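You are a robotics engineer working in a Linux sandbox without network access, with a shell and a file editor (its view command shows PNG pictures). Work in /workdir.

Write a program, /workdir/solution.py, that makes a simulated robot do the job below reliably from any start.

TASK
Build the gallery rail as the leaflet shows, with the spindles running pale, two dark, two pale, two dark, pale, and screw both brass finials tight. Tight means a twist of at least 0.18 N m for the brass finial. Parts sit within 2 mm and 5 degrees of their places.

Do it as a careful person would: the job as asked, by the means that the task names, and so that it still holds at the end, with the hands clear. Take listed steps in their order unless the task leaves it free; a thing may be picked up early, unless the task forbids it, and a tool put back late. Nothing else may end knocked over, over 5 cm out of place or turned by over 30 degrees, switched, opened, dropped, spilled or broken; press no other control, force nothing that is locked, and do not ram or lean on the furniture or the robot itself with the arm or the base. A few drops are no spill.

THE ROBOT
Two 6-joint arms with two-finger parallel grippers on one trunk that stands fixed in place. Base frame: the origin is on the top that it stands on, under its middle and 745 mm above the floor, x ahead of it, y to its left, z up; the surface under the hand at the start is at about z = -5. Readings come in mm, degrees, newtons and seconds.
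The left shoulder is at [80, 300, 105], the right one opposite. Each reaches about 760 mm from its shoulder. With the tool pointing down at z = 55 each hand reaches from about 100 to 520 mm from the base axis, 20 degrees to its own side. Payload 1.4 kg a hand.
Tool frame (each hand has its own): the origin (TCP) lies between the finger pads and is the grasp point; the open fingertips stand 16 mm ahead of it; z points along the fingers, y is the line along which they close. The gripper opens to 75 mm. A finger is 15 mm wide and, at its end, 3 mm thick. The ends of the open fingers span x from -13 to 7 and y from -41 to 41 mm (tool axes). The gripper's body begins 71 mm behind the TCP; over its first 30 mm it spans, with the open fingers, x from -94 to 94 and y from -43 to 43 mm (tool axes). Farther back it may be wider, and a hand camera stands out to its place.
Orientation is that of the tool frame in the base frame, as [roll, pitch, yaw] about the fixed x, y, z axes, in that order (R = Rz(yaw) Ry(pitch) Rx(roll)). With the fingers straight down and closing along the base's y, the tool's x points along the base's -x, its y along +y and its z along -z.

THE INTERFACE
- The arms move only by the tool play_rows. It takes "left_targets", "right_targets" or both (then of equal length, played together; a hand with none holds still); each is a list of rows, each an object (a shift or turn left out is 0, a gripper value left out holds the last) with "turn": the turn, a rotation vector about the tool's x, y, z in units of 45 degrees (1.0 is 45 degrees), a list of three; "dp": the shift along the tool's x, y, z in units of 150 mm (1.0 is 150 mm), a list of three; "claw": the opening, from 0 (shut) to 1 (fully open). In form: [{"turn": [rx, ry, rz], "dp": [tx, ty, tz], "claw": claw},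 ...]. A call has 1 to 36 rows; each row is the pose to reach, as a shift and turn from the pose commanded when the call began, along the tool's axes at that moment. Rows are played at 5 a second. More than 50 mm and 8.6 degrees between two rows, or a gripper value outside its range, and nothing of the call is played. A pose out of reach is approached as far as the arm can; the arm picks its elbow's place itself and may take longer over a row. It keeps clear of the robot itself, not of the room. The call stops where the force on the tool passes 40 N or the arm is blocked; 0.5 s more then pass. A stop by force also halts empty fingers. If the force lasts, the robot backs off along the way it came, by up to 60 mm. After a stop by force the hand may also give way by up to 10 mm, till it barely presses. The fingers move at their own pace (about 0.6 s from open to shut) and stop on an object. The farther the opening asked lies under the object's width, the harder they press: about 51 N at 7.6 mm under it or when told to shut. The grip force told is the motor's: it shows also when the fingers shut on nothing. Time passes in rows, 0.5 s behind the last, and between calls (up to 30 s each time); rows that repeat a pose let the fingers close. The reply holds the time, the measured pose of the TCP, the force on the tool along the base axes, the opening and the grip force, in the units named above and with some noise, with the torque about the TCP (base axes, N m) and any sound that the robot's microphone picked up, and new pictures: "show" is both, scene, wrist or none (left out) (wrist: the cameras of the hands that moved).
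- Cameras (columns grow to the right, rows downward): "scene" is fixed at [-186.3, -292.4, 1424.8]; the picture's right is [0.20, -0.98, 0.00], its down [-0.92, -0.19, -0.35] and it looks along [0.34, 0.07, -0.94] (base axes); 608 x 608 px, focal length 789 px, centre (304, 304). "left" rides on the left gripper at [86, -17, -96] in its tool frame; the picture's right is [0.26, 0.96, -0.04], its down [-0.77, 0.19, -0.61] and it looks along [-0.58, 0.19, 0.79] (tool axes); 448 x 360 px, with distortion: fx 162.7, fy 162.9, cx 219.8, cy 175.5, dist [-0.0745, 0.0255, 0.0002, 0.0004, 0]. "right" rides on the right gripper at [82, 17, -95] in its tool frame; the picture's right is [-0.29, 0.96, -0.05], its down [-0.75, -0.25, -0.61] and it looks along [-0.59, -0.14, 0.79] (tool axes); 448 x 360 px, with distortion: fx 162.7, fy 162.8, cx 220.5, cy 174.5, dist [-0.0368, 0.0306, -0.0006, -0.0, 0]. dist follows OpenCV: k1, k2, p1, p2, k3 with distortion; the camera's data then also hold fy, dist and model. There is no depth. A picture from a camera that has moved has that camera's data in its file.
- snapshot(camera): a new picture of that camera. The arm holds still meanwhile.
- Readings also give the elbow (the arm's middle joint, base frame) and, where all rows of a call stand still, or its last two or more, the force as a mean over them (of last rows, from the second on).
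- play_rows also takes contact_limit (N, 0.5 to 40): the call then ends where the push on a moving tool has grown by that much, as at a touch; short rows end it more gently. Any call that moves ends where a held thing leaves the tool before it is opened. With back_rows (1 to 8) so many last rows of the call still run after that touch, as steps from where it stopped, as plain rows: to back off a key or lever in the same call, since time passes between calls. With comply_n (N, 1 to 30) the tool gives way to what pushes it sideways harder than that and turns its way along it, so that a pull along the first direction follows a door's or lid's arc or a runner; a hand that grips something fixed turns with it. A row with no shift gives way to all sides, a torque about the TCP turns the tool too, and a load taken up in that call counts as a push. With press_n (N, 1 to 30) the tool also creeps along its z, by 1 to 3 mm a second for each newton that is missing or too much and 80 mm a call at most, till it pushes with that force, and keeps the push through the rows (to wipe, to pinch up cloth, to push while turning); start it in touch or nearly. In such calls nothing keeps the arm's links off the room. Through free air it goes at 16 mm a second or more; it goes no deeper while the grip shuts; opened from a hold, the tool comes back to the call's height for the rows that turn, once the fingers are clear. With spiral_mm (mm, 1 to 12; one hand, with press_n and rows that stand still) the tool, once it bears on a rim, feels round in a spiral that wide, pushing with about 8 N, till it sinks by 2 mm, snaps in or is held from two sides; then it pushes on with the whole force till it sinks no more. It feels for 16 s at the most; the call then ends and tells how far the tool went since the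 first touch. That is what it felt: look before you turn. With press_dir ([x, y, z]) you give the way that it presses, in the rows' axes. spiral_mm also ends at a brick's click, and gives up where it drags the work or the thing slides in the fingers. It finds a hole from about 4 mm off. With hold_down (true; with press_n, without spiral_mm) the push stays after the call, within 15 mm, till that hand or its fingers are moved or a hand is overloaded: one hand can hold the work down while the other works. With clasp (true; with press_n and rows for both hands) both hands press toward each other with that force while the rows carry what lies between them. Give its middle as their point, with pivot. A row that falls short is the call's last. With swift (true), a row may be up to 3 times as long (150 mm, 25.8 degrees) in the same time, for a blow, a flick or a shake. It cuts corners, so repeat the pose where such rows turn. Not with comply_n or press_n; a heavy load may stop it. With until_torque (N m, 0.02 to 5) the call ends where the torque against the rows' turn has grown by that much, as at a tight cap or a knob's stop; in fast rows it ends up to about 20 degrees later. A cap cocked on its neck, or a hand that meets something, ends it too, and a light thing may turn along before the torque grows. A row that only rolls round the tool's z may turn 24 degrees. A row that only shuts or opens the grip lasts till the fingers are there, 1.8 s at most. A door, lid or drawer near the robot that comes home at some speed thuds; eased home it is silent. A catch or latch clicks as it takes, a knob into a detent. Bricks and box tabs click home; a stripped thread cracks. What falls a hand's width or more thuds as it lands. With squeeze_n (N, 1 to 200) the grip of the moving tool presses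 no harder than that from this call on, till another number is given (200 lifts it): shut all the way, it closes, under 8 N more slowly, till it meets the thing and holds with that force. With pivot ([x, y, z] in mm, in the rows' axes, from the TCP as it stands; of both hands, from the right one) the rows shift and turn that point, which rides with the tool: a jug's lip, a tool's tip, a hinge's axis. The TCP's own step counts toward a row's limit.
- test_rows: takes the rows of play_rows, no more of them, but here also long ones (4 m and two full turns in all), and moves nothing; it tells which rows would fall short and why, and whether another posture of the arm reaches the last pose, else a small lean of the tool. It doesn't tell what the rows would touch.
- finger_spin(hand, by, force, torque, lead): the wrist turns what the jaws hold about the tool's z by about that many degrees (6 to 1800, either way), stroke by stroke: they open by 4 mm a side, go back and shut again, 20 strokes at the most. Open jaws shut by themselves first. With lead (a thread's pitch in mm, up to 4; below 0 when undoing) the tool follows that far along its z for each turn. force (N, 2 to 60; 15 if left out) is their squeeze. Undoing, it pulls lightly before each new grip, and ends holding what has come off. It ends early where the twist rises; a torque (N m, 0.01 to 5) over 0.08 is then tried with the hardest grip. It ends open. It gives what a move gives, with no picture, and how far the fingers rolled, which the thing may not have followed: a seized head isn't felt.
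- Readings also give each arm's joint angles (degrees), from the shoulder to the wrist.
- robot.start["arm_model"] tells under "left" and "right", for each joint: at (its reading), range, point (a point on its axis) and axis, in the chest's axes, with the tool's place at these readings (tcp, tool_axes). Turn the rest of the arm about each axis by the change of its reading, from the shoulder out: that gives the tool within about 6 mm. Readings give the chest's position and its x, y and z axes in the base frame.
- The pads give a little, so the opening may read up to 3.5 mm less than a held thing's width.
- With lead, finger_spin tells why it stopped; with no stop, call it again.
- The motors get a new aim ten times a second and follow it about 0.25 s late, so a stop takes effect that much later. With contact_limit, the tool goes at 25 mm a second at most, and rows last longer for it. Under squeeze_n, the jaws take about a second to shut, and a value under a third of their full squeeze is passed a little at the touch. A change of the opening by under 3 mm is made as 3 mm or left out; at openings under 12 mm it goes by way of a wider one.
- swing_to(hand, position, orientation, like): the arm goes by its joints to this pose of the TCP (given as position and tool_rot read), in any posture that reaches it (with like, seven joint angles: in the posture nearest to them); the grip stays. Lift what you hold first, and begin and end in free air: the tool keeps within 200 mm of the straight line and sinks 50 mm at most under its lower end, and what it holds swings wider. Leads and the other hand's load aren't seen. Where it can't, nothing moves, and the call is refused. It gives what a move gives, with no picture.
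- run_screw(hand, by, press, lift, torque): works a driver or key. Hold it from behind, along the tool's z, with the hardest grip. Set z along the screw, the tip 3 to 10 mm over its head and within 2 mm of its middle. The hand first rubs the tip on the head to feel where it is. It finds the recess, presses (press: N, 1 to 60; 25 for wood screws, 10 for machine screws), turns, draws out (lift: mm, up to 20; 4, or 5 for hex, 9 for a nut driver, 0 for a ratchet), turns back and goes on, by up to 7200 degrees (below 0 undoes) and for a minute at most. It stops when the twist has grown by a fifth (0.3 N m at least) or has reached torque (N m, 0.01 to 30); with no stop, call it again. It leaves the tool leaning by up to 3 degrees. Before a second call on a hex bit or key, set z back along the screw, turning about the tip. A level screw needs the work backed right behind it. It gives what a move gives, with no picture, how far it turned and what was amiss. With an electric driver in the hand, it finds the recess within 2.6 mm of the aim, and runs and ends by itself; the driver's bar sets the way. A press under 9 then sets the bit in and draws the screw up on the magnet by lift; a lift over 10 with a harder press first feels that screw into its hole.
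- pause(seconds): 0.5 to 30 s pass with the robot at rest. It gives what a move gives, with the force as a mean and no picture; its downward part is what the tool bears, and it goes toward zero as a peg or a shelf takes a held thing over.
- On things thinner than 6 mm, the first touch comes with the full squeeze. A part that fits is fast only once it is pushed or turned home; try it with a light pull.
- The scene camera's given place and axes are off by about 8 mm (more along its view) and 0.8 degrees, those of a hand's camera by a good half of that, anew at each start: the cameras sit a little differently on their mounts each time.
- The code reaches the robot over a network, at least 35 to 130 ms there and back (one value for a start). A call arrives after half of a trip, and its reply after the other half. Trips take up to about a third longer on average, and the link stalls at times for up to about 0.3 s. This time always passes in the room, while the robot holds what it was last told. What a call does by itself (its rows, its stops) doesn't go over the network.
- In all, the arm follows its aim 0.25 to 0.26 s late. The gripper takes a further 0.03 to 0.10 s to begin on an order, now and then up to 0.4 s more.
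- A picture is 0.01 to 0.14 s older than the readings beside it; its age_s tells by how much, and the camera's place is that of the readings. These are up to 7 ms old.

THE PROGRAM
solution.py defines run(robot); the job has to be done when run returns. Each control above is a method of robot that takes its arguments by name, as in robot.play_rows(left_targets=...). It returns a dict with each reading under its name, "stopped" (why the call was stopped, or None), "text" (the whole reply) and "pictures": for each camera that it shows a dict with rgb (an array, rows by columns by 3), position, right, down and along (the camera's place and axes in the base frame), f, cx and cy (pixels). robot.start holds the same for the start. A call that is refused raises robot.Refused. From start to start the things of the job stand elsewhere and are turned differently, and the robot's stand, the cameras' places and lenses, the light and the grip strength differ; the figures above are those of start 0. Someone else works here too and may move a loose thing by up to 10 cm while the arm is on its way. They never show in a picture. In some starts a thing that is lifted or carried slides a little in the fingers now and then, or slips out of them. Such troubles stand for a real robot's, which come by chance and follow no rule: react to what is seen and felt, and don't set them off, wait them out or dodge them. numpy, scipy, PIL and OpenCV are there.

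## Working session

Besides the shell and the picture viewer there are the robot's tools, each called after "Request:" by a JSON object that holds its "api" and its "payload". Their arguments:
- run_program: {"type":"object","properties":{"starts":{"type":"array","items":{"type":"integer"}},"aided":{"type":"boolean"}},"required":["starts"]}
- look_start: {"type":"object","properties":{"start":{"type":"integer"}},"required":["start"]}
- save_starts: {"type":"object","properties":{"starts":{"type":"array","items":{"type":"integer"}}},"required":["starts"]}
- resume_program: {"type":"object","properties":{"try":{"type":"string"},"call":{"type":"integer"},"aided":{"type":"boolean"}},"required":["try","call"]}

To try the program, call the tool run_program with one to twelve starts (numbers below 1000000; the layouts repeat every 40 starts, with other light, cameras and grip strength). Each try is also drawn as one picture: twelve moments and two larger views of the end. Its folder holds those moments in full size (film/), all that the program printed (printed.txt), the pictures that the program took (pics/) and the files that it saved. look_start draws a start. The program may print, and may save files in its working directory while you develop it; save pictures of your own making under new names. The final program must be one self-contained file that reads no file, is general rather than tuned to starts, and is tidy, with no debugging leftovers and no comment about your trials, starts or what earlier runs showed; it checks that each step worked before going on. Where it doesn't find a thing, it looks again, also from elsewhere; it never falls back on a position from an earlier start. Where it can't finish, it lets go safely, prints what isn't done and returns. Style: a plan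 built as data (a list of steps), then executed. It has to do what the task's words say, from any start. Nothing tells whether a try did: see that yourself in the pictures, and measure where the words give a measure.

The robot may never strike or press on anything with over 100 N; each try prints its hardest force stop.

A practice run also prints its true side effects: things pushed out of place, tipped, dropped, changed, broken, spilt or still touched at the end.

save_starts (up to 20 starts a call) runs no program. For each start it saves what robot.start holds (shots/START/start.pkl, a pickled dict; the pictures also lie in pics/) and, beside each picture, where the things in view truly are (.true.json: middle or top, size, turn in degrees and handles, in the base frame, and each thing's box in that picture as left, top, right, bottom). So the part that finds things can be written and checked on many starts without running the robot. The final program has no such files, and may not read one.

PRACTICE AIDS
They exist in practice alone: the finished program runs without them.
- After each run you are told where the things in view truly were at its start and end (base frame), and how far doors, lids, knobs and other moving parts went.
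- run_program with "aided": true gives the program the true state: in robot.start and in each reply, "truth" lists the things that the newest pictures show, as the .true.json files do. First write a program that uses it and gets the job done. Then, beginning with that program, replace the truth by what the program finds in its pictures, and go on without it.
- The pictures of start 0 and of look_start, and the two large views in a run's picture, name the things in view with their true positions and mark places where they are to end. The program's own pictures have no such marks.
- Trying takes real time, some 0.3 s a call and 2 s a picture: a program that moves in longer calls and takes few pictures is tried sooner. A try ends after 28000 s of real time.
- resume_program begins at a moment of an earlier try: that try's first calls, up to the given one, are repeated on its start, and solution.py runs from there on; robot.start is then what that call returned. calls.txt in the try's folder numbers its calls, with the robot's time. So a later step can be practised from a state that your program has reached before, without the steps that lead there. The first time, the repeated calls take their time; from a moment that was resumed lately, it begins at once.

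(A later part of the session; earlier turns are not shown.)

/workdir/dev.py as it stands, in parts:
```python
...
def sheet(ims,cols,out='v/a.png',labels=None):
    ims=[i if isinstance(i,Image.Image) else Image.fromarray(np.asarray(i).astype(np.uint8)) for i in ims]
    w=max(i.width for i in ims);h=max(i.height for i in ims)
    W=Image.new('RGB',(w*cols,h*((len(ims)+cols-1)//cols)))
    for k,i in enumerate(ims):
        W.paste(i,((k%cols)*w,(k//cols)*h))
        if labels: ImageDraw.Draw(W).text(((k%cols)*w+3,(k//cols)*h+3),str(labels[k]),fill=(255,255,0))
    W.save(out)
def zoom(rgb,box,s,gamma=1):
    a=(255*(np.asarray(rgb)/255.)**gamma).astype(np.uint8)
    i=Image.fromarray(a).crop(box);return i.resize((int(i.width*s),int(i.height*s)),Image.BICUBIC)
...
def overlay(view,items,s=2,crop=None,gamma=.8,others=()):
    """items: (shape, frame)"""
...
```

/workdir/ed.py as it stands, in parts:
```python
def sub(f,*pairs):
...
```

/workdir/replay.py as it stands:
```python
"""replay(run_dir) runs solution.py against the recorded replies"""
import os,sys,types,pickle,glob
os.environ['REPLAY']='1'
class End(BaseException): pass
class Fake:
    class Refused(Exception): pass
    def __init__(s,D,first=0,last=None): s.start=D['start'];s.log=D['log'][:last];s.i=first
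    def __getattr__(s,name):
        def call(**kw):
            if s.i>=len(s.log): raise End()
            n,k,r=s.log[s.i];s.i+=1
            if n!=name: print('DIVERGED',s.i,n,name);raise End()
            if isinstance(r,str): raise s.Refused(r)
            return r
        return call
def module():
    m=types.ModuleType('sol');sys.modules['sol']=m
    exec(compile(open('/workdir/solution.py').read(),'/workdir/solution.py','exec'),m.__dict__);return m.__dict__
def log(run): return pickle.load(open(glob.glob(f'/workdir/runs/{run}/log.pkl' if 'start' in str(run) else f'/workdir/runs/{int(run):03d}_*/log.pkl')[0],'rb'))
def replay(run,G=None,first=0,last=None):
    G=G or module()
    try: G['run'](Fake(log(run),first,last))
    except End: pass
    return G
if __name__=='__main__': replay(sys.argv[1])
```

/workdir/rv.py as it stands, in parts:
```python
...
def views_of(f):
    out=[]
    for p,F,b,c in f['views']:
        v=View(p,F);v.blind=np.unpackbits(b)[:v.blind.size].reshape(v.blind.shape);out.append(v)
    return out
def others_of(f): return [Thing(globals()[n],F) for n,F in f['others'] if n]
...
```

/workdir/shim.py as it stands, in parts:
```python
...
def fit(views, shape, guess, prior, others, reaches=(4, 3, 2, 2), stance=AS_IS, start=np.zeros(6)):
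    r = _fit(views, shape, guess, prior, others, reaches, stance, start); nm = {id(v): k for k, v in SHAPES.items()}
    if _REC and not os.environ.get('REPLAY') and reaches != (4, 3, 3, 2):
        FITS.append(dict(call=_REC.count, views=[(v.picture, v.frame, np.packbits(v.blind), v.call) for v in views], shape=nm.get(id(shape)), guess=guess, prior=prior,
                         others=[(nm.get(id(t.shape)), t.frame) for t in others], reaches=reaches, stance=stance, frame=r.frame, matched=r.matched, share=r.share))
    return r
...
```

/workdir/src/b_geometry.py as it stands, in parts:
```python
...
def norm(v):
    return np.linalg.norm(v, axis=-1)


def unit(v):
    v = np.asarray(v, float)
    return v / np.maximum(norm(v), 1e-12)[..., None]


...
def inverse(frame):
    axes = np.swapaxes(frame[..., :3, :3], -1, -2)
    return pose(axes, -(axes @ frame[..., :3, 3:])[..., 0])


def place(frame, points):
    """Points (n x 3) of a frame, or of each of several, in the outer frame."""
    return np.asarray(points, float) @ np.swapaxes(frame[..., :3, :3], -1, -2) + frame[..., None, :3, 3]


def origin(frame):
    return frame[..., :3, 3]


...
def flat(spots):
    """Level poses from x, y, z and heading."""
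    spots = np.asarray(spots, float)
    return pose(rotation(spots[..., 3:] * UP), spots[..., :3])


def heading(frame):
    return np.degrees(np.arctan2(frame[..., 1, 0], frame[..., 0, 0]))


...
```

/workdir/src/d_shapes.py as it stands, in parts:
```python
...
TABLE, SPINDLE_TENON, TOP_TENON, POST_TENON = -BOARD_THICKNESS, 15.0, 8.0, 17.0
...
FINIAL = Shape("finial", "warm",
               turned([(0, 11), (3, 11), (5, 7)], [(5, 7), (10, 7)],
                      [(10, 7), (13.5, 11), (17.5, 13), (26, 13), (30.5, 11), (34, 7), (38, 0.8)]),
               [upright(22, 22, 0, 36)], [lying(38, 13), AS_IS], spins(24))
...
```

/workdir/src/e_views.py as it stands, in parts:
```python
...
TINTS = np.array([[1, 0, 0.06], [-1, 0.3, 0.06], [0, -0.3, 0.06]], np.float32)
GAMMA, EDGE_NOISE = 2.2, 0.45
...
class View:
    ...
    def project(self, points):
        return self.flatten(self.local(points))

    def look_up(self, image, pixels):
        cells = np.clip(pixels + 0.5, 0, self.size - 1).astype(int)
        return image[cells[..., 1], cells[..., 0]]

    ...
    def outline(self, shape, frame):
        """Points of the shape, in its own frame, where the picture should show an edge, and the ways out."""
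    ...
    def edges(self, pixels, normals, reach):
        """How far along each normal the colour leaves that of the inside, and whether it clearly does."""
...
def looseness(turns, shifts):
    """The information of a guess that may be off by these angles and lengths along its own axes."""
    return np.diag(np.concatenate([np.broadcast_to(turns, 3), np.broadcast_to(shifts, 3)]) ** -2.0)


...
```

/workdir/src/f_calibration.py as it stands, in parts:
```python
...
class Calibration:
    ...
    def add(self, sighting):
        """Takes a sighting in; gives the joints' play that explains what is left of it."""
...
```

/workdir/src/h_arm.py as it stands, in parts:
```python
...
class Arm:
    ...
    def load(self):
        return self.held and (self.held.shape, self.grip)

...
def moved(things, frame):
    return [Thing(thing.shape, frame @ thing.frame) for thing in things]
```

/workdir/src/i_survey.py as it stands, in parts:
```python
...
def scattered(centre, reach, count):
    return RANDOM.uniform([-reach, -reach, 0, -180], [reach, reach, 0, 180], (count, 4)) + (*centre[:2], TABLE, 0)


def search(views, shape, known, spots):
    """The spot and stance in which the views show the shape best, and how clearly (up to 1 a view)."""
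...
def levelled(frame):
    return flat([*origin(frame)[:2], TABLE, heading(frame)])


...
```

View /workdir/v/b.png

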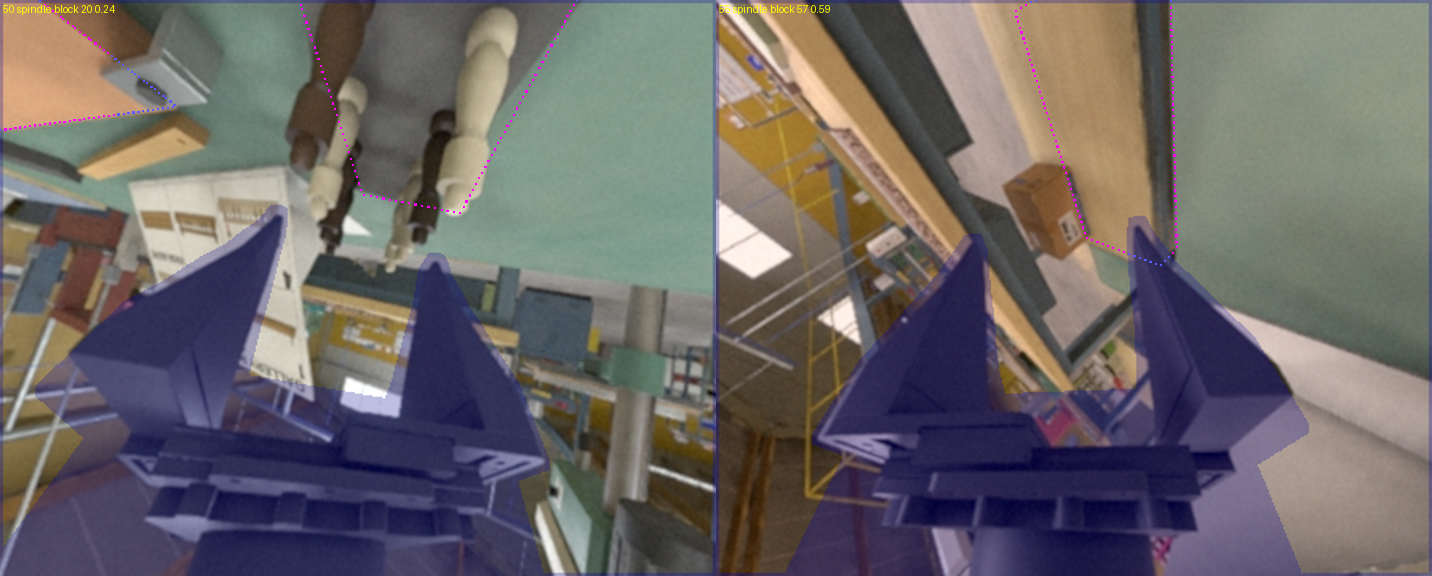

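View /workdir/runs/026_start21/pics/019_scene.png

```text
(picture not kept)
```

```bash
cd /workdir && grep -l spiral exp/*.py; python - <<'E'
import replay
L=replay.log('026_start9')['log']
for i in (420,421,422):
    n,k,r=L[i]
    print(i,n,{a:(len(b) if isinstance(b,list) else b) for a,b in k.items()}); print('\n'.join(l for l in r['text'].splitlines() if not l.startswith(('right','chest')))[:1200])
E
python rv.py 026_start9 396 443 5 24 FINIAL
```

```text
420 play_rows {'left_targets': 8}
clock: 618.9
left_position: [194.7, 174.4, 210.5]
left_tool_rot: [179.4, 16.1, 136.1]
left_contact_force: [3.0, 0.5, -0.2]
left_torque: [-0.04, 0.14, 0.06]
left_gripper_width: 74.9
left_grasp_force: 0.0
left_joint angles: [43.6, -20.2, 0.0, 100.4, 83.8, 90.5, -0.3]
left_elbow: [8.1, 349.1, 352.9]
left hand out of reach, approached as far as the arm can: row 7 (row 7: the arm would meet the other arm; short by 14.0 mm and 4.0 degrees)
left joints allow a turn about the tool's z of: [0.0, -20.0]
the right forearm leant on something, up to 4 N
421 play_rows {'left_targets': 4}
clock: 620.3
left_position: [202.3, 183.9, 211.0]
left_tool_rot: [179.5, 16.1, 140.2]
left_contact_force: [-0.5, -1.4, 0.8]
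left_torque: [-0.02, 0.01, 0.0]
left_gripper_width: 74.9
left_grasp_force: 0.0
left_joint angles: [39.7, -20.4, 0.0, 100.4, 83.8, 90.4, -0.1]
left_elbow: [4.9, 346.0, 352.9]
left joints allow a turn about the tool's z of: [30.0, -30.0]
422 play_rows {'left_targets': 3}
clock: 621.3
left_position: [194.0, 173.0, 211.0]
left_tool_rot: [178.9, 16.3, 136.7]
left_contact_force: [1.8, 3.4, -2.9]
left_torque: [-0.01, 0.02, -0.03]
left_gripper_width: 74.9
left_grasp_force: 0.1
left_joint angles: [44.5, -20.3, 0.0, 100.4, 83.6, 91.5, 1.2]
left_elbow: [9.1, 349.8, 353.1]
left hand out of reach, approached as far as the arm can: row 2 (row 2: the arm would meet the other arm; short by 12.0 mm and 4.0 degrees)
left joints allow a turn about the tool's z of: [0.0, -20.0]
```

View /workdir/v/a.png

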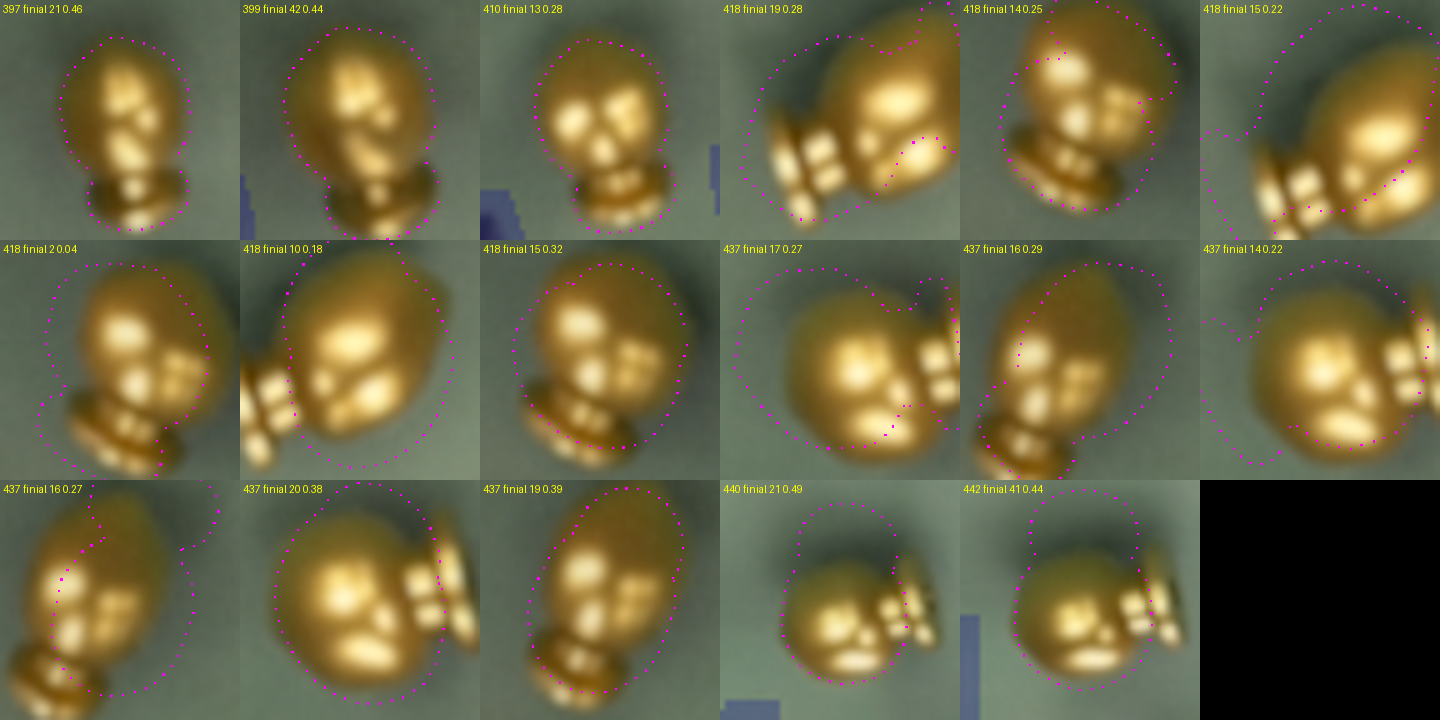

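```bash
cd /workdir && cat > fin1.py <<'E'
from rv import *
import pickle
S=[]
for run in ('026_start9','026_start0','026_start21','026_start14','025_start9','024_start9'):
    try: F=replay.log(run)['fits']
    except Exception as e: print(run,e);continue
    fs=[f for f in F if f['shape']=='FINIAL']
    print(run,len(fs),sorted({f['call'] for f in fs}))
    for f in fs: f['run']=run
    S+=fs
pickle.dump(S,open('fin.pkl','wb'))
E
python fin1.py; ls -la fin.pkl
```

```text
026_start9 41 [53, 57, 61, 65, 397, 399, 410, 418, 437, 440, 442]
026_start0 152 [53, 57, 61, 65, 574, 576, 583, 586, 589, 592, 595, 598, 601, 605, 608, 610, 618, 621, 624, 627, 630, 634, 637, 640, 643, 646, 649, 652, 655, 658, 661, 664, 667, 670, 673, 676, 679, 682, 685, 688, 691, 694, 697, 700, 703, 706, 709, 712, 715, 718, 721, 724, 727, 730, 733, 736, 740, 743, 746, 749, 752, 756, 759, 762, 765, 769, 772, 775, 778, 781, 785, 788, 791, 794, 797, 807, 810, 812, 821, 824, 827, 830, 833, 836, 839, 844]
026_start21 60 [59, 63, 67, 72, 76, 80, 107, 111, 136, 140]
026_start14 24 [55, 59, 63, 67]
025_start9 0 []
024_start9 0 []
-rw-r--r-- 1 agent agent 110118120 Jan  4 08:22 fin.pkl
```

```bash
cd /workdir && cat > fin2.py <<'E'
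from rv import *
S=pickle.load(open('fin.pkl','rb'))
pick=[('026_start9',399,0),('026_start0',576,1),('026_start0',589,0),('026_start0',589,1),('026_start0',640,0),('026_start0',640,1),('026_start0',830,0),('026_start0',830,1)]
rows=[[],[],[],[]]
for run,c,i in pick:
    f=[f for f in S if f['run']==run and f['call']==c][-1];v=views_of(f)[min(i,len(f['views'])-1)]
    p=v.project(place(f['frame']@f['stance'],[FINIAL.middle])[0]).astype(int);a=np.clip(v.rgb[p[1]-30:p[1]+30,p[0]-30:p[0]+30],1,255)
    R,G,B=np.moveaxis(a,-1,0);l=(a/255)**2.2
    ims=[a,np.dstack([np.clip(B*2,0,255)]*3),np.dstack([np.clip((G-B)/(G+B+10)*400,0,255)]*3),np.dstack([np.clip(l[...,2]-.12*l[...,1],0,1)**(1/2.2)*500]*3).clip(0,255)]
    for r,im in zip(rows,ims): r.append(zoom(im,(0,0,60,60),3))
sheet(sum(rows,[]),8)
E
python fin2.py
```

```text
(no output)
```

View /workdir/v/a.png

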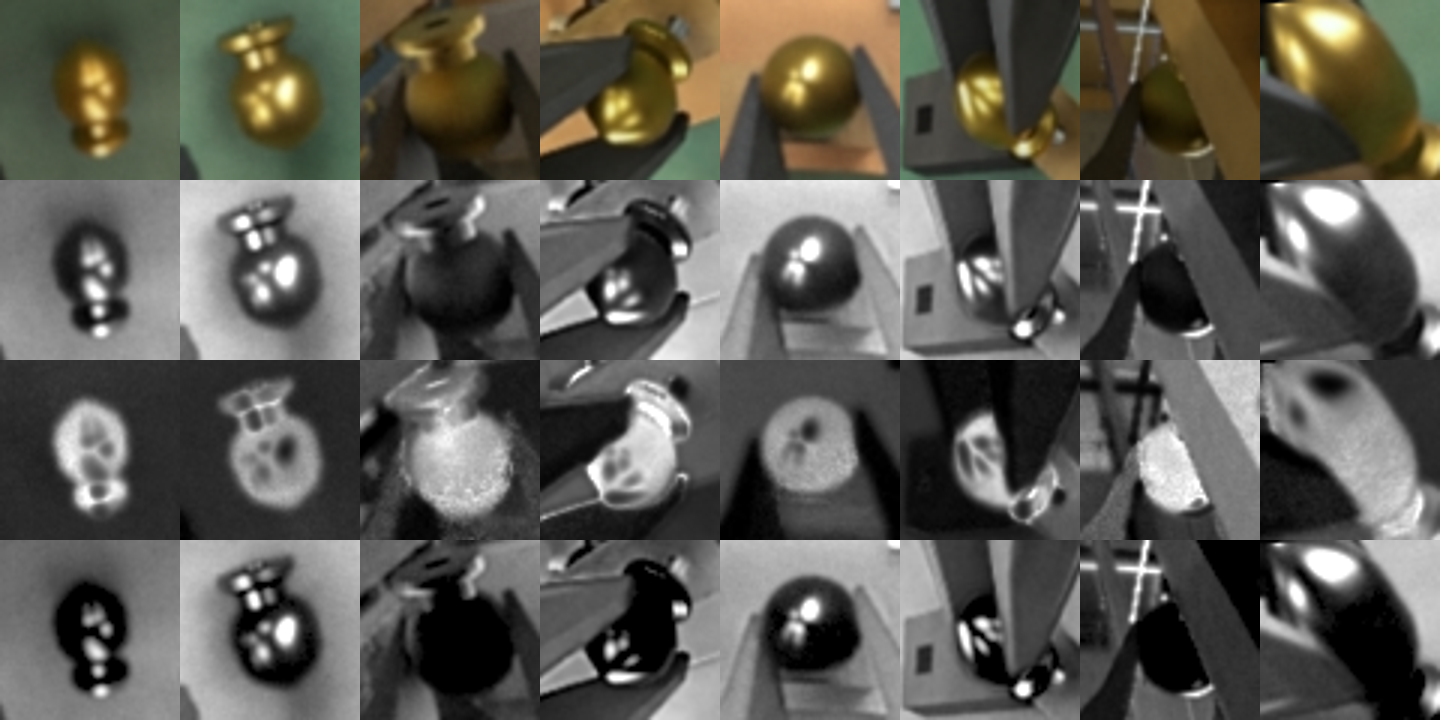

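```bash
cd /workdir && cp -r src src_026 && cat ed.py && python - <<'E'
from ed import sub
sub('e','''        self.tints = 55 * (np.maximum(self.rgb, 0) / 120) ** GAMMA @ TINTS
''','''        self.tints = 55 * (np.maximum(self.rgb, 0) / 120) ** GAMMA @ TINTS
        self.gold = excess(self.rgb[..., 1:2], self.rgb[..., 2:]) * np.float32([9, 0, 0])
''','''def camera_pose(''','''def excess(one, other):
    """By what share one colour channel outweighs another."""
    return (one - other) / (np.abs(one + other) + 20)


def camera_pose(''','''        redness, yellowness = (red - green) / (red + green + 20), (green - blue) / (green + blue + 20)
''','''        redness, yellowness = excess(red, green), excess(green, blue)
''','''    def edges(self, pixels, normals, reach):''','''    def edges(self, shape, pixels, normals, reach):''',
'''        profile = cv2.remap(self.tints, spots[..., 0], spots[..., 1], cv2.INTER_LINEAR)
        own = np.median(self.look_up(self.tints, pixels - min(reach, 3) * normals), 0)
''','''        tints = self.gold if shape is FINIAL else self.tints
        profile = cv2.remap(tints, spots[..., 0], spots[..., 1], cv2.INTER_LINEAR)
        own = 9 * X if shape is FINIAL else np.median(self.look_up(tints, pixels - min(reach, 3) * normals), 0)
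''','view.edges(moved[0]','view.edges(shape, moved[0]')
E
cat > fin3.py <<'E'
from rv import *
S=pickle.load(open('fin.pkl','rb'))
ims=[];lab=[];RES=[]
seen_=set()
for f in S:
    if f['run']=='026_start0' and f['call'] in (574,576,608,610,807,810,812) or f['call']<450:
        for v,raw in zip(views_of(f),f['views']):
            key=(f['run'],raw[3])
            if key in seen_: continue
            seen_.add(key)
            c=place(f['frame']@f['stance'],[FINIAL.middle])[0]
            oth=others_of(f)
            sr=[x for x in search([v],FINIAL,oth,scattered(c,25,3000)) if x[2] is FINIAL.stances[0]][0]
            fs=[fit([v],FINIAL,flat(sr[1]+(0,0,0,a)),looseness((.5,3,30),(10,10,4)),oth,(6,4,3,2,2,2),FINIAL.stances[0]) for a in range(0,360,45)]
            b=max(fs,key=lambda x:x.share*x.matched)
            print(key,round(sr[0],2),[round(x.share,2) for x in fs],b.matched,origin(b.frame)[2].round(1),np.degrees(np.arcsin(b.frame[2,0])).round(1))
            if b.share>.7:
                F=b.frame@FINIAL.stances[0];RES.append((raw,F))
                ims.append(overlay(v,[(FINIAL,F)],4,(place(F,[FINIAL.middle])[0],24),others=oth));lab.append(f'{key} {b.share:.2f}')
sheet(ims[:35],7,labels=lab);pickle.dump(RES,open('fin_res.pkl','wb'))
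E
python fin3.py
```

```text
def sub(f,*pairs):
    import glob
    f=f if '.' in f else glob.glob(f'/workdir/src/{f}_*.py')[0]
    s=open(f).read()
    for a,b in zip(pairs[::2],pairs[1::2]):
        if isinstance(a,tuple):
            i=s.index(a[0]);j=s.index(a[1],i+1) if a[1] else len(s);s=s[:i]+b+s[j:];continue
        assert s.count(a)==1,(f,a,s.count(a)); s=s.replace(a,b)
    open(f,'w').write(s)
('026_start9', 51) 0.94 [np.float64(0.22), np.float64(0.4), np.float64(0.24), np.float64(0.07), np.float64(0.23), np.float64(0.33), np.float64(0.32), np.float64(0.12)] 12 -23.4 0.1
('026_start9', 53) 0.94 [np.float64(0.09), np.float64(0.14), np.float64(0.0), np.float64(0.02), np.float64(0.2), np.float64(0.21), np.float64(0.05), np.float64(0.07)] 10 -29.3 0.6
('026_start9', 55) 1.0 [np.float64(0.95), np.float64(0.38), np.float64(0.38), np.float64(0.17), np.float64(0.52), np.float64(0.26), np.float64(0.35), np.float64(0.58)] 52 -37.5 1.3
('026_start9', 57) 1.0 [np.float64(0.24), np.float64(0.39), np.float64(0.29), np.float64(0.53), np.float64(0.5), np.float64(0.67), np.float64(0.94), np.float64(0.89)] 45 -37.6 -0.5
('026_start9', 59) 1.0 [np.float64(0.91), np.float64(0.68), np.float64(0.43), np.float64(0.5), np.float64(0.49), np.float64(0.53), np.float64(0.49), np.float64(0.54)] 51 -34.6 1.9
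('026_start9', 61) 1.0 [np.float64(0.74), np.float64(0.47), np.float64(0.41), np.float64(0.32), np.float64(0.33), np.float64(0.33), np.float64(0.41), np.float64(0.49)] 40 -38.6 -6.0
('026_start9', 63) 1.0 [np.float64(0.35), np.float64(0.38), np.float64(0.21), np.float64(0.14), np.float64(0.82), np.float64(0.21), np.float64(0.27), np.float64(0.3)] 45 -38.2 -3.3
('026_start9', 65) 1.0 [np.float64(0.94), np.float64(0.56), np.float64(0.43), np.float64(0.43), np.float64(0.5), np.float64(0.48), np.float64(0.35), np.float64(0.9)] 48 -39.6 0.8
('026_start9', 397) 1.0 [np.float64(0.48), np.float64(0.29), np.float64(0.31), np.float64(0.48), np.float64(0.78), np.float64(0.48), np.float64(0.21), np.float64(0.27)] 35 -41.4 -1.3
('026_start9', 399) 1.0 [np.float64(0.86), np.float64(0.65), np.float64(0.38), np.float64(0.38), np.float64(0.43), np.float64(0.45), np.float64(0.21), np.float64(0.43)] 42 -37.1 -3.2
('026_start9', 410) 1.0 [np.float64(0.84), np.float64(0.48), np.float64(0.47), np.float64(0.42), np.float64(0.41), np.float64(0.58), np.float64(0.5), np.float64(0.49)] 37 -41.6 3.7
('026_start9', 416) 1.0 [np.float64(0.2), np.float64(0.27), np.float64(0.46), np.float64(0.63), np.float64(0.89), np.float64(0.57), np.float64(0.18), np.float64(0.21)] 56 -34.5 2.8
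('026_start9', 418) 1.0 [np.float64(0.7), np.float64(0.5), np.float64(0.41), np.float64(0.53), np.float64(0.31), np.float64(0.4), np.float64(0.34), np.float64(0.35)] 35 -41.5 4.7
('026_start9', 435) 1.0 [np.float64(0.94), np.float64(0.51), np.float64(0.43), np.float64(0.34), np.float64(0.53), np.float64(0.52), np.float64(0.4), np.float64(0.56)] 58 -37.7 -0.4
('026_start9', 437) 1.0 [np.float64(0.47), np.float64(0.24), np.float64(0.2), np.float64(0.82), np.float64(0.57), np.float64(0.46), np.float64(0.3), np.float64(0.44)] 40 -42.0 2.2
('026_start9', 440) 1.0 [np.float64(0.86), np.float64(0.5), np.float64(0.5), np.float64(0.42), np.float64(0.52), np.float64(0.51), np.float64(0.64), np.float64(0.59)] 38 -34.3 -3.2
('026_start9', 442) 1.0 [np.float64(0.83), np.float64(0.59), np.float64(0.56), np.float64(0.55), np.float64(0.48), np.float64(0.55), np.float64(0.63), np.float64(0.85)] 41 -33.6 -2.2
('026_start0', 51) 0.93 [np.float64(0.34), np.float64(0.28), np.float64(0.18), np.float64(0.2), np.float64(0.42), np.float64(0.39), np.float64(0.18), np.float64(0.23)] 19 -19.6 1.5
('026_start0', 53) 0.97 [np.float64(0.5), np.float64(0.21), np.float64(0.23), np.float64(0.54), np.float64(0.55), np.float64(0.39), np.float64(0.22), np.float64(0.22)] 22 -27.5 -1.0
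('026_start0', 55) 0.91 [np.float64(0.25), np.float64(0.29), np.float64(0.29), np.float64(0.25), np.float64(0.15), np.float64(0.24), np.float64(0.25), np.float64(0.29)] 15 -31.2 -2.0
('026_start0', 57) 0.97 [np.float64(0.16), np.float64(0.06), np.float64(0.35), np.float64(0.14), np.float64(0.15), np.float64(0.21), np.float64(0.11), np.float64(0.22)] 18 -20.7 -2.6
('026_start0', 59) 1.0 [np.float64(0.88), np.float64(0.66), np.float64(0.52), np.float64(0.36), np.float64(0.22), np.float64(0.21), np.float64(0.53), np.float64(0.53)] 53 -34.4 -0.7
('026_start0', 61) 1.0 [np.float64(1.0), np.float64(0.3), np.float64(0.29), np.float64(0.5), np.float64(0.33), np.float64(0.38), np.float64(0.53), np.float64(0.67)] 44 -35.9 -0.8
('026_start0', 63) 1.0 [np.float64(0.84), np.float64(0.39), np.float64(0.4), np.float64(0.18), np.float64(0.31), np.float64(0.17), np.float64(0.17), np.float64(0.53)] 51 -36.8 -5.6
('026_start0', 65) 1.0 [np.float64(0.39), np.float64(0.41), np.float64(0.2), np.float64(0.57), np.float64(0.86), np.float64(0.83), np.float64(0.23), np.float64(0.25)] 51 -36.7 2.5
('026_start0', 574) 1.0 [np.float64(1.0), np.float64(0.5), np.float64(0.42), np.float64(0.53), np.float64(0.52), np.float64(0.5), np.float64(0.45), np.float64(0.68)] 50 -37.4 -1.7
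('026_start0', 576) 1.0 [np.float64(0.25), np.float64(0.25), np.float64(0.16), np.float64(0.13), np.float64(0.98), np.float64(0.68), np.float64(0.16), np.float64(0.16)] 58 -37.5 1.4
('026_start0', 608) 1.0 [np.float64(1.0), np.float64(0.74), np.float64(0.51), np.float64(0.47), np.float64(0.92), np.float64(0.52), np.float64(0.52), np.float64(1.0)] 38 -32.8 1.2
('026_start0', 610) 1.0 [np.float64(0.95), np.float64(0.95), np.float64(0.56), np.float64(0.52), np.float64(0.93), np.float64(0.93), np.float64(0.4), np.float64(0.85)] 42 -29.0 -6.0
('026_start0', 807) 1.0 [np.float64(1.0), np.float64(0.52), np.float64(0.45), np.float64(0.33), np.float64(0.71), np.float64(0.36), np.float64(0.42), np.float64(0.65)] 40 -36.0 7.6
('026_start0', 810) 1.0 [np.float64(0.98), np.float64(0.8), np.float64(0.32), np.float64(0.53), np.float64(0.52), np.float64(0.57), np.float64(0.61), np.float64(0.98)] 43 -33.6 -0.6
('026_start0', 812) 1.0 [np.float64(0.65), np.float64(0.67), np.float64(0.49), np.float64(0.79), np.float64(0.98), np.float64(0.64), np.float64(0.4), np.float64(0.44)] 48 -31.8 1.0
('026_start21', 57) 0.97 [np.float64(0.03), np.float64(0.07), np.float64(0.11), np.float64(0.06), np.float64(0.05), np.float64(0.0), np.float64(0.09), np.float64(0.09)] 8 -25.4 -0.1
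('026_start21', 59) 0.93 [np.float64(0.22), np.float64(0.26), np.float64(0.15), np.float64(0.14), np.float64(0.18), np.float64(0.23), np.float64(0.15), np.float64(0.2)] 13 -26.3 -0.6
('026_start21', 61) 1.0 [np.float64(0.35), np.float64(0.29), np.float64(0.19), np.float64(0.94), np.float64(0.93), np.float64(0.39), np.float64(0.19), np.float64(0.28)] 63 -32.9 -10.1
('026_start21', 63) 1.0 [np.float64(0.97), np.float64(0.58), np.float64(0.44), np.float64(0.5), np.float64(0.5), np.float64(0.39), np.float64(0.54), np.float64(0.5)] 56 -35.3 2.6
('026_start21', 65) 0.91 [np.float64(0.0), np.float64(0.06), np.float64(0.0), np.float64(0.08), np.float64(0.0), np.float64(0.04), np.float64(0.05), np.float64(0.0)] 4 -27.0 0.2
('026_start21', 67) 0.93 [np.float64(0.3), np.float64(0.33), np.float64(0.08), np.float64(0.24), np.float64(0.33), np.float64(0.31), np.float64(0.16), np.float64(0.17)] 17 -20.3 -0.6
('026_start21', 70) 0.89 [np.float64(0.0), np.float64(0.0), np.float64(0.0), np.float64(0.0), np.float64(0.0), np.float64(0.0), np.float64(0.0), np.float64(0.0)] 0 -28.0 0.0
('026_start21', 72) 0.88 [np.float64(0.0), np.float64(0.0), np.float64(0.0), np.float64(0.0), np.float64(0.0), np.float64(0.0), np.float64(0.0), np.float64(0.0)] 0 -28.0 0.0
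('026_start21', 74) 1.0 [np.float64(0.04), np.float64(0.0), np.float64(0.01), np.float64(0.0), np.float64(0.04), np.float64(0.01), np.float64(0.04), np.float64(0.01)] 3 -28.4 -0.1
('026_start21', 76) 1.0 [np.float64(0.0), np.float64(0.0), np.float64(0.0), np.float64(0.0), np.float64(0.0), np.float64(0.0), np.float64(0.01), np.float64(0.0)] 1 -28.2 -0.0
('026_start21', 78) 0.71 [np.float64(0.0), np.float64(0.0), np.float64(0.0), np.float64(0.0), np.float64(0.0), np.float64(0.0), np.float64(0.0), np.float64(0.0)] 0 -28.0 0.0
('026_start21', 80) 0.96 [np.float64(0.35), np.float64(0.35), np.float64(0.17), np.float64(0.41), np.float64(0.42), np.float64(0.42), np.float64(0.2), np.float64(0.35)] 11 -28.7 0.9
('026_start21', 105) 0.92 [np.float64(0.0), np.float64(0.0), np.float64(0.0), np.float64(0.0), np.float64(0.0), np.float64(0.0), np.float64(0.0), np.float64(0.0)] 0 -28.0 0.0
('026_start21', 107) 0.94 [np.float64(0.0), np.float64(0.0), np.float64(0.0), np.float64(0.0), np.float64(0.0), np.float64(0.0), np.float64(0.0), np.float64(0.0)] 0 -28.0 0.0
('026_start21', 109) 0.93 [np.float64(0.16), np.float64(0.16), np.float64(0.1), np.float64(0.19), np.float64(0.21), np.float64(0.21), np.float64(0.1), np.float64(0.18)] 6 -26.6 -0.8
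('026_start21', 111) 0.79 [np.float64(0.22), np.float64(0.17), np.float64(0.11), np.float64(0.26), np.float64(0.18), np.float64(0.13), np.float64(0.08), np.float64(0.22)] 6 -29.6 -0.8
('026_start21', 134) 1.0 [np.float64(0.04), np.float64(0.04), np.float64(0.02), np.float64(0.02), np.float64(0.02), np.float64(0.02), np.float64(0.0), np.float64(0.0)] 2 -28.1 -0.0
('026_start21', 136) 0.98 [np.float64(0.14), np.float64(0.04), np.float64(0.07), np.float64(0.13), np.float64(0.08), np.float64(0.09), np.float64(0.11), np.float64(0.09)] 6 -29.3 -0.0
('026_start21', 138) 1.0 [np.float64(0.02), np.float64(0.0), np.float64(0.0), np.float64(0.02), np.float64(0.02), np.float64(0.0), np.float64(0.0), np.float64(0.0)] 1 -28.0 -0.0
('026_start21', 140) 0.89 [np.float64(0.02), np.float64(0.0), np.float64(0.0), np.float64(0.0), np.float64(0.0), np.float64(0.0), np.float64(0.0), np.float64(0.0)] 1 -28.0 0.0
('026_start14', 53) 0.96 [np.float64(0.24), np.float64(0.22), np.float64(0.1), np.float64(0.2), np.float64(0.29), np.float64(0.15), np.float64(0.19), np.float64(0.24)] 16 -30.5 -0.6
('026_start14', 55) 1.0 [np.float64(0.35), np.float64(0.38), np.float64(0.21), np.float64(0.41), np.float64(0.35), np.float64(0.3), np.float64(0.38), np.float64(0.22)] 20 -26.2 -1.6
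('026_start14', 57) 1.0 [np.float64(0.96), np.float64(0.57), np.float64(0.44), np.float64(0.32), np.float64(0.46), np.float64(0.45), np.float64(0.44), np.float64(0.74)] 54 -34.0 -2.8
('026_start14', 59) 1.0 [np.float64(0.87), np.float64(0.67), np.float64(0.48), np.float64(0.57), np.float64(0.22), np.float64(0.56), np.float64(0.52), np.float64(0.58)] 45 -33.1 -0.2
('026_start14', 61) 0.96 [np.float64(0.49), np.float64(0.22), np.float64(0.2), np.float64(0.42), np.float64(0.43), np.float64(0.45), np.float64(0.2), np.float64(0.16)] 27 -10.4 -4.8
('026_start14', 63) 0.94 [np.float64(0.21), np.float64(0.1), np.float64(0.15), np.float64(0.29), np.float64(0.31), np.float64(0.08), np.float64(0.19), np.float64(0.33)] 14 -25.8 -0.6
('026_start14', 65) 1.0 [np.float64(1.0), np.float64(0.41), np.float64(0.4), np.float64(0.26), np.float64(0.32), np.float64(0.31), np.float64(0.4), np.float64(0.62)] 54 -35.7 -2.9
('026_start14', 67) 1.0 [np.float64(0.73), np.float64(0.55), np.float64(0.52), np.float64(0.57), np.float64(0.52), np.float64(0.44), np.float64(0.55), np.float64(0.62)] 35 -37.8 -7.2
```

View /workdir/v/a.png

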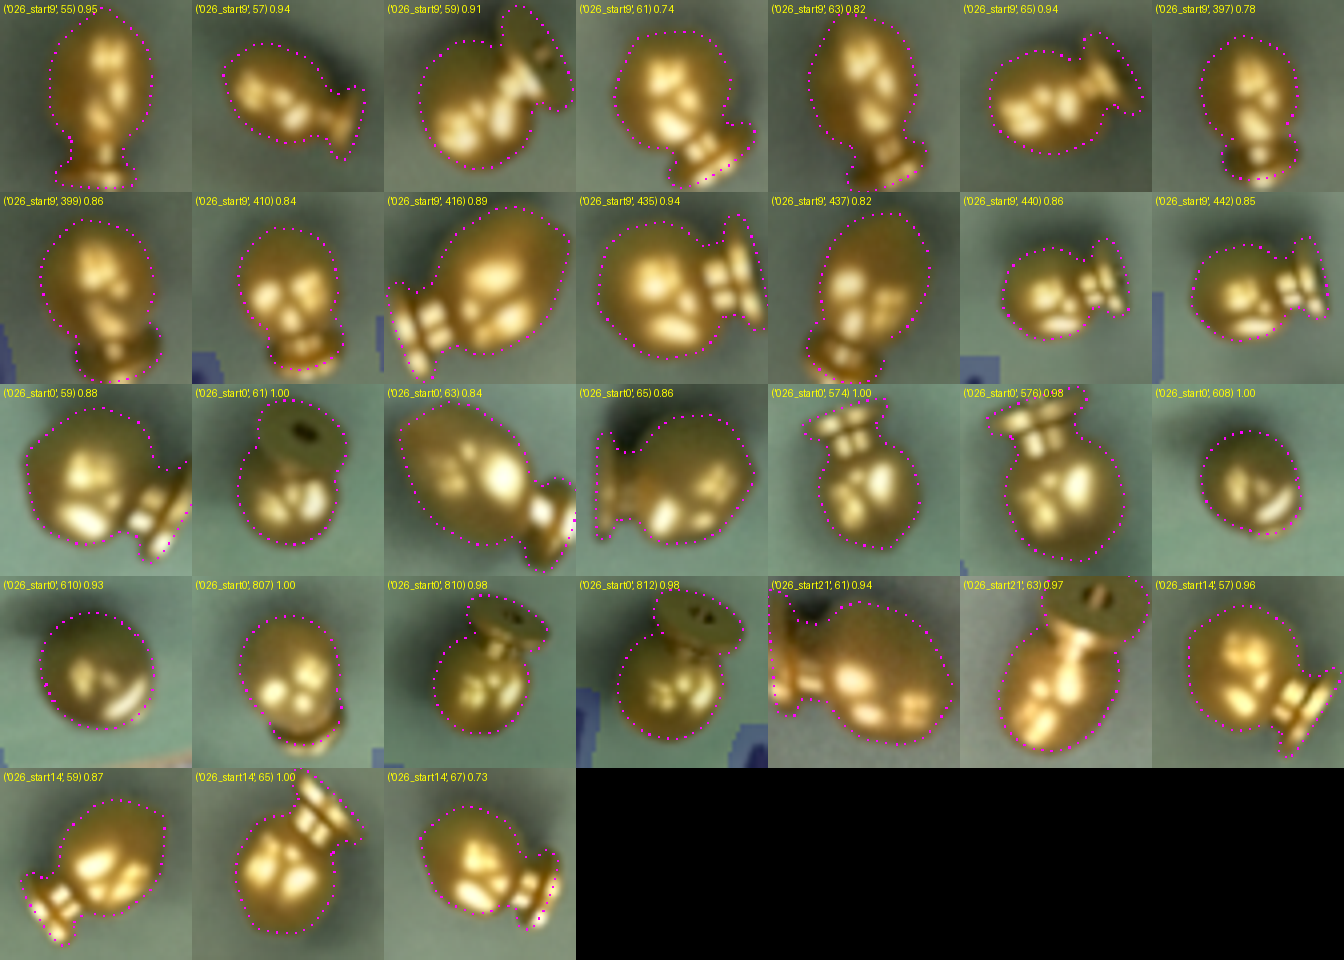

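```bash
cd /workdir && cat > fin4.py <<'E'
from rv import *
import matplotlib
E
cat > fin4.py <<'E'
from rv import *
import sys
R=pickle.load(open('fin_res.pkl','rb'));M=sys.modules['sol']
V=[(views_of(dict(views=[raw]))[0],F) for raw,F in R if raw[3] not in (608,610)]
P=[];tl=[]
for v,F in V:
    st=FINIAL.stances[0];g=levelled(F@inverse(st))
    c=place(F,[FINIAL.middle])[0];d=unit(c-v.eye);c2=c+d*(TABLE+13-c[2])/d[2];g=flat([c2[0],c2[1],TABLE,heading(g)])
    b=fit([v],FINIAL,g,looseness((.5,4,30),(10,10,float(sys.argv[1]))),[],(4,3,3,3,3,2),st);F=b.frame@st
    p,n=v.outline(FINIAL,F);W=place(F,p);o,cl=v.edges(FINIAL,v.project(W),n,3)
    s=norm(v.project(W+.5*np.cross(unit(W-v.eye),X))-v.project(W))/norm(.5*np.cross(unit(W-v.eye),X))
    P+=[(q[2],norm(q[:2]),a,k) for q,a,k in zip(p[cl],o[cl],s[cl])];tl.append((np.degrees(np.arcsin(b.frame[2,0])),origin(b.frame)[2],b.share,np.median(o[cl]),np.median(s)))
P=np.array(P);tl=np.array(tl);print(tl.mean(0),tl.std(0));print(np.polyfit(tl[:,4],tl[:,3],1))
for z in np.arange(0,39,1.5):
    k=(P[:,0]>=z-.75)&(P[:,0]<z+.75)
    if k.sum(): print(z,k.sum(),P[k,1].mean().round(1),np.median(P[k,2]).round(2),np.median(P[k,2]/P[k,3]).round(2),end=' | ')
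E
python fin4.py 0.1
```

```text
[  0.74 -27.86   0.68  -0.64   1.08] [7.37 0.27 0.14 0.21 0.13]
[-0.37 -0.24]
0.0 323 10.9 -0.72 -0.67 | 1.5 36 11.0 -0.76 -0.64 | 3.0 102 10.8 -0.37 -0.33 | 4.5 33 8.3 0.49 0.4 | 6.0 22 7.0 0.01 0.01 | 7.5 32 7.0 -0.1 -0.08 | 9.0 25 7.0 -0.38 -0.33 | 10.5 33 7.7 -0.37 -0.36 | 12.0 42 9.4 -0.35 -0.32 | 13.5 56 10.9 -0.34 -0.33 | 15.0 36 11.7 -0.35 -0.34 | 16.5 38 12.5 -0.51 -0.5 | 18.0 73 12.9 -0.87 -0.83 | 19.5 42 13.0 -0.75 -0.74 | 21.0 31 13.0 -0.93 -0.91 | 22.5 42 13.0 -0.9 -0.86 | 24.0 36 13.0 -0.93 -0.87 | 25.5 79 12.9 -0.91 -0.88 | 27.0 35 12.5 -0.88 -0.81 | 28.5 43 11.9 -0.71 -0.64 | 30.0 113 11.0 -0.77 -0.74 | 31.5 42 9.8 -0.63 -0.56 | 33.0 47 8.1 -0.61 -0.55 | 34.5 69 6.4 -0.59 -0.54 | 36.0 49 3.9 -0.27 -0.26 | 37.5 52 1.5 -0.57 -0.52 | 
```

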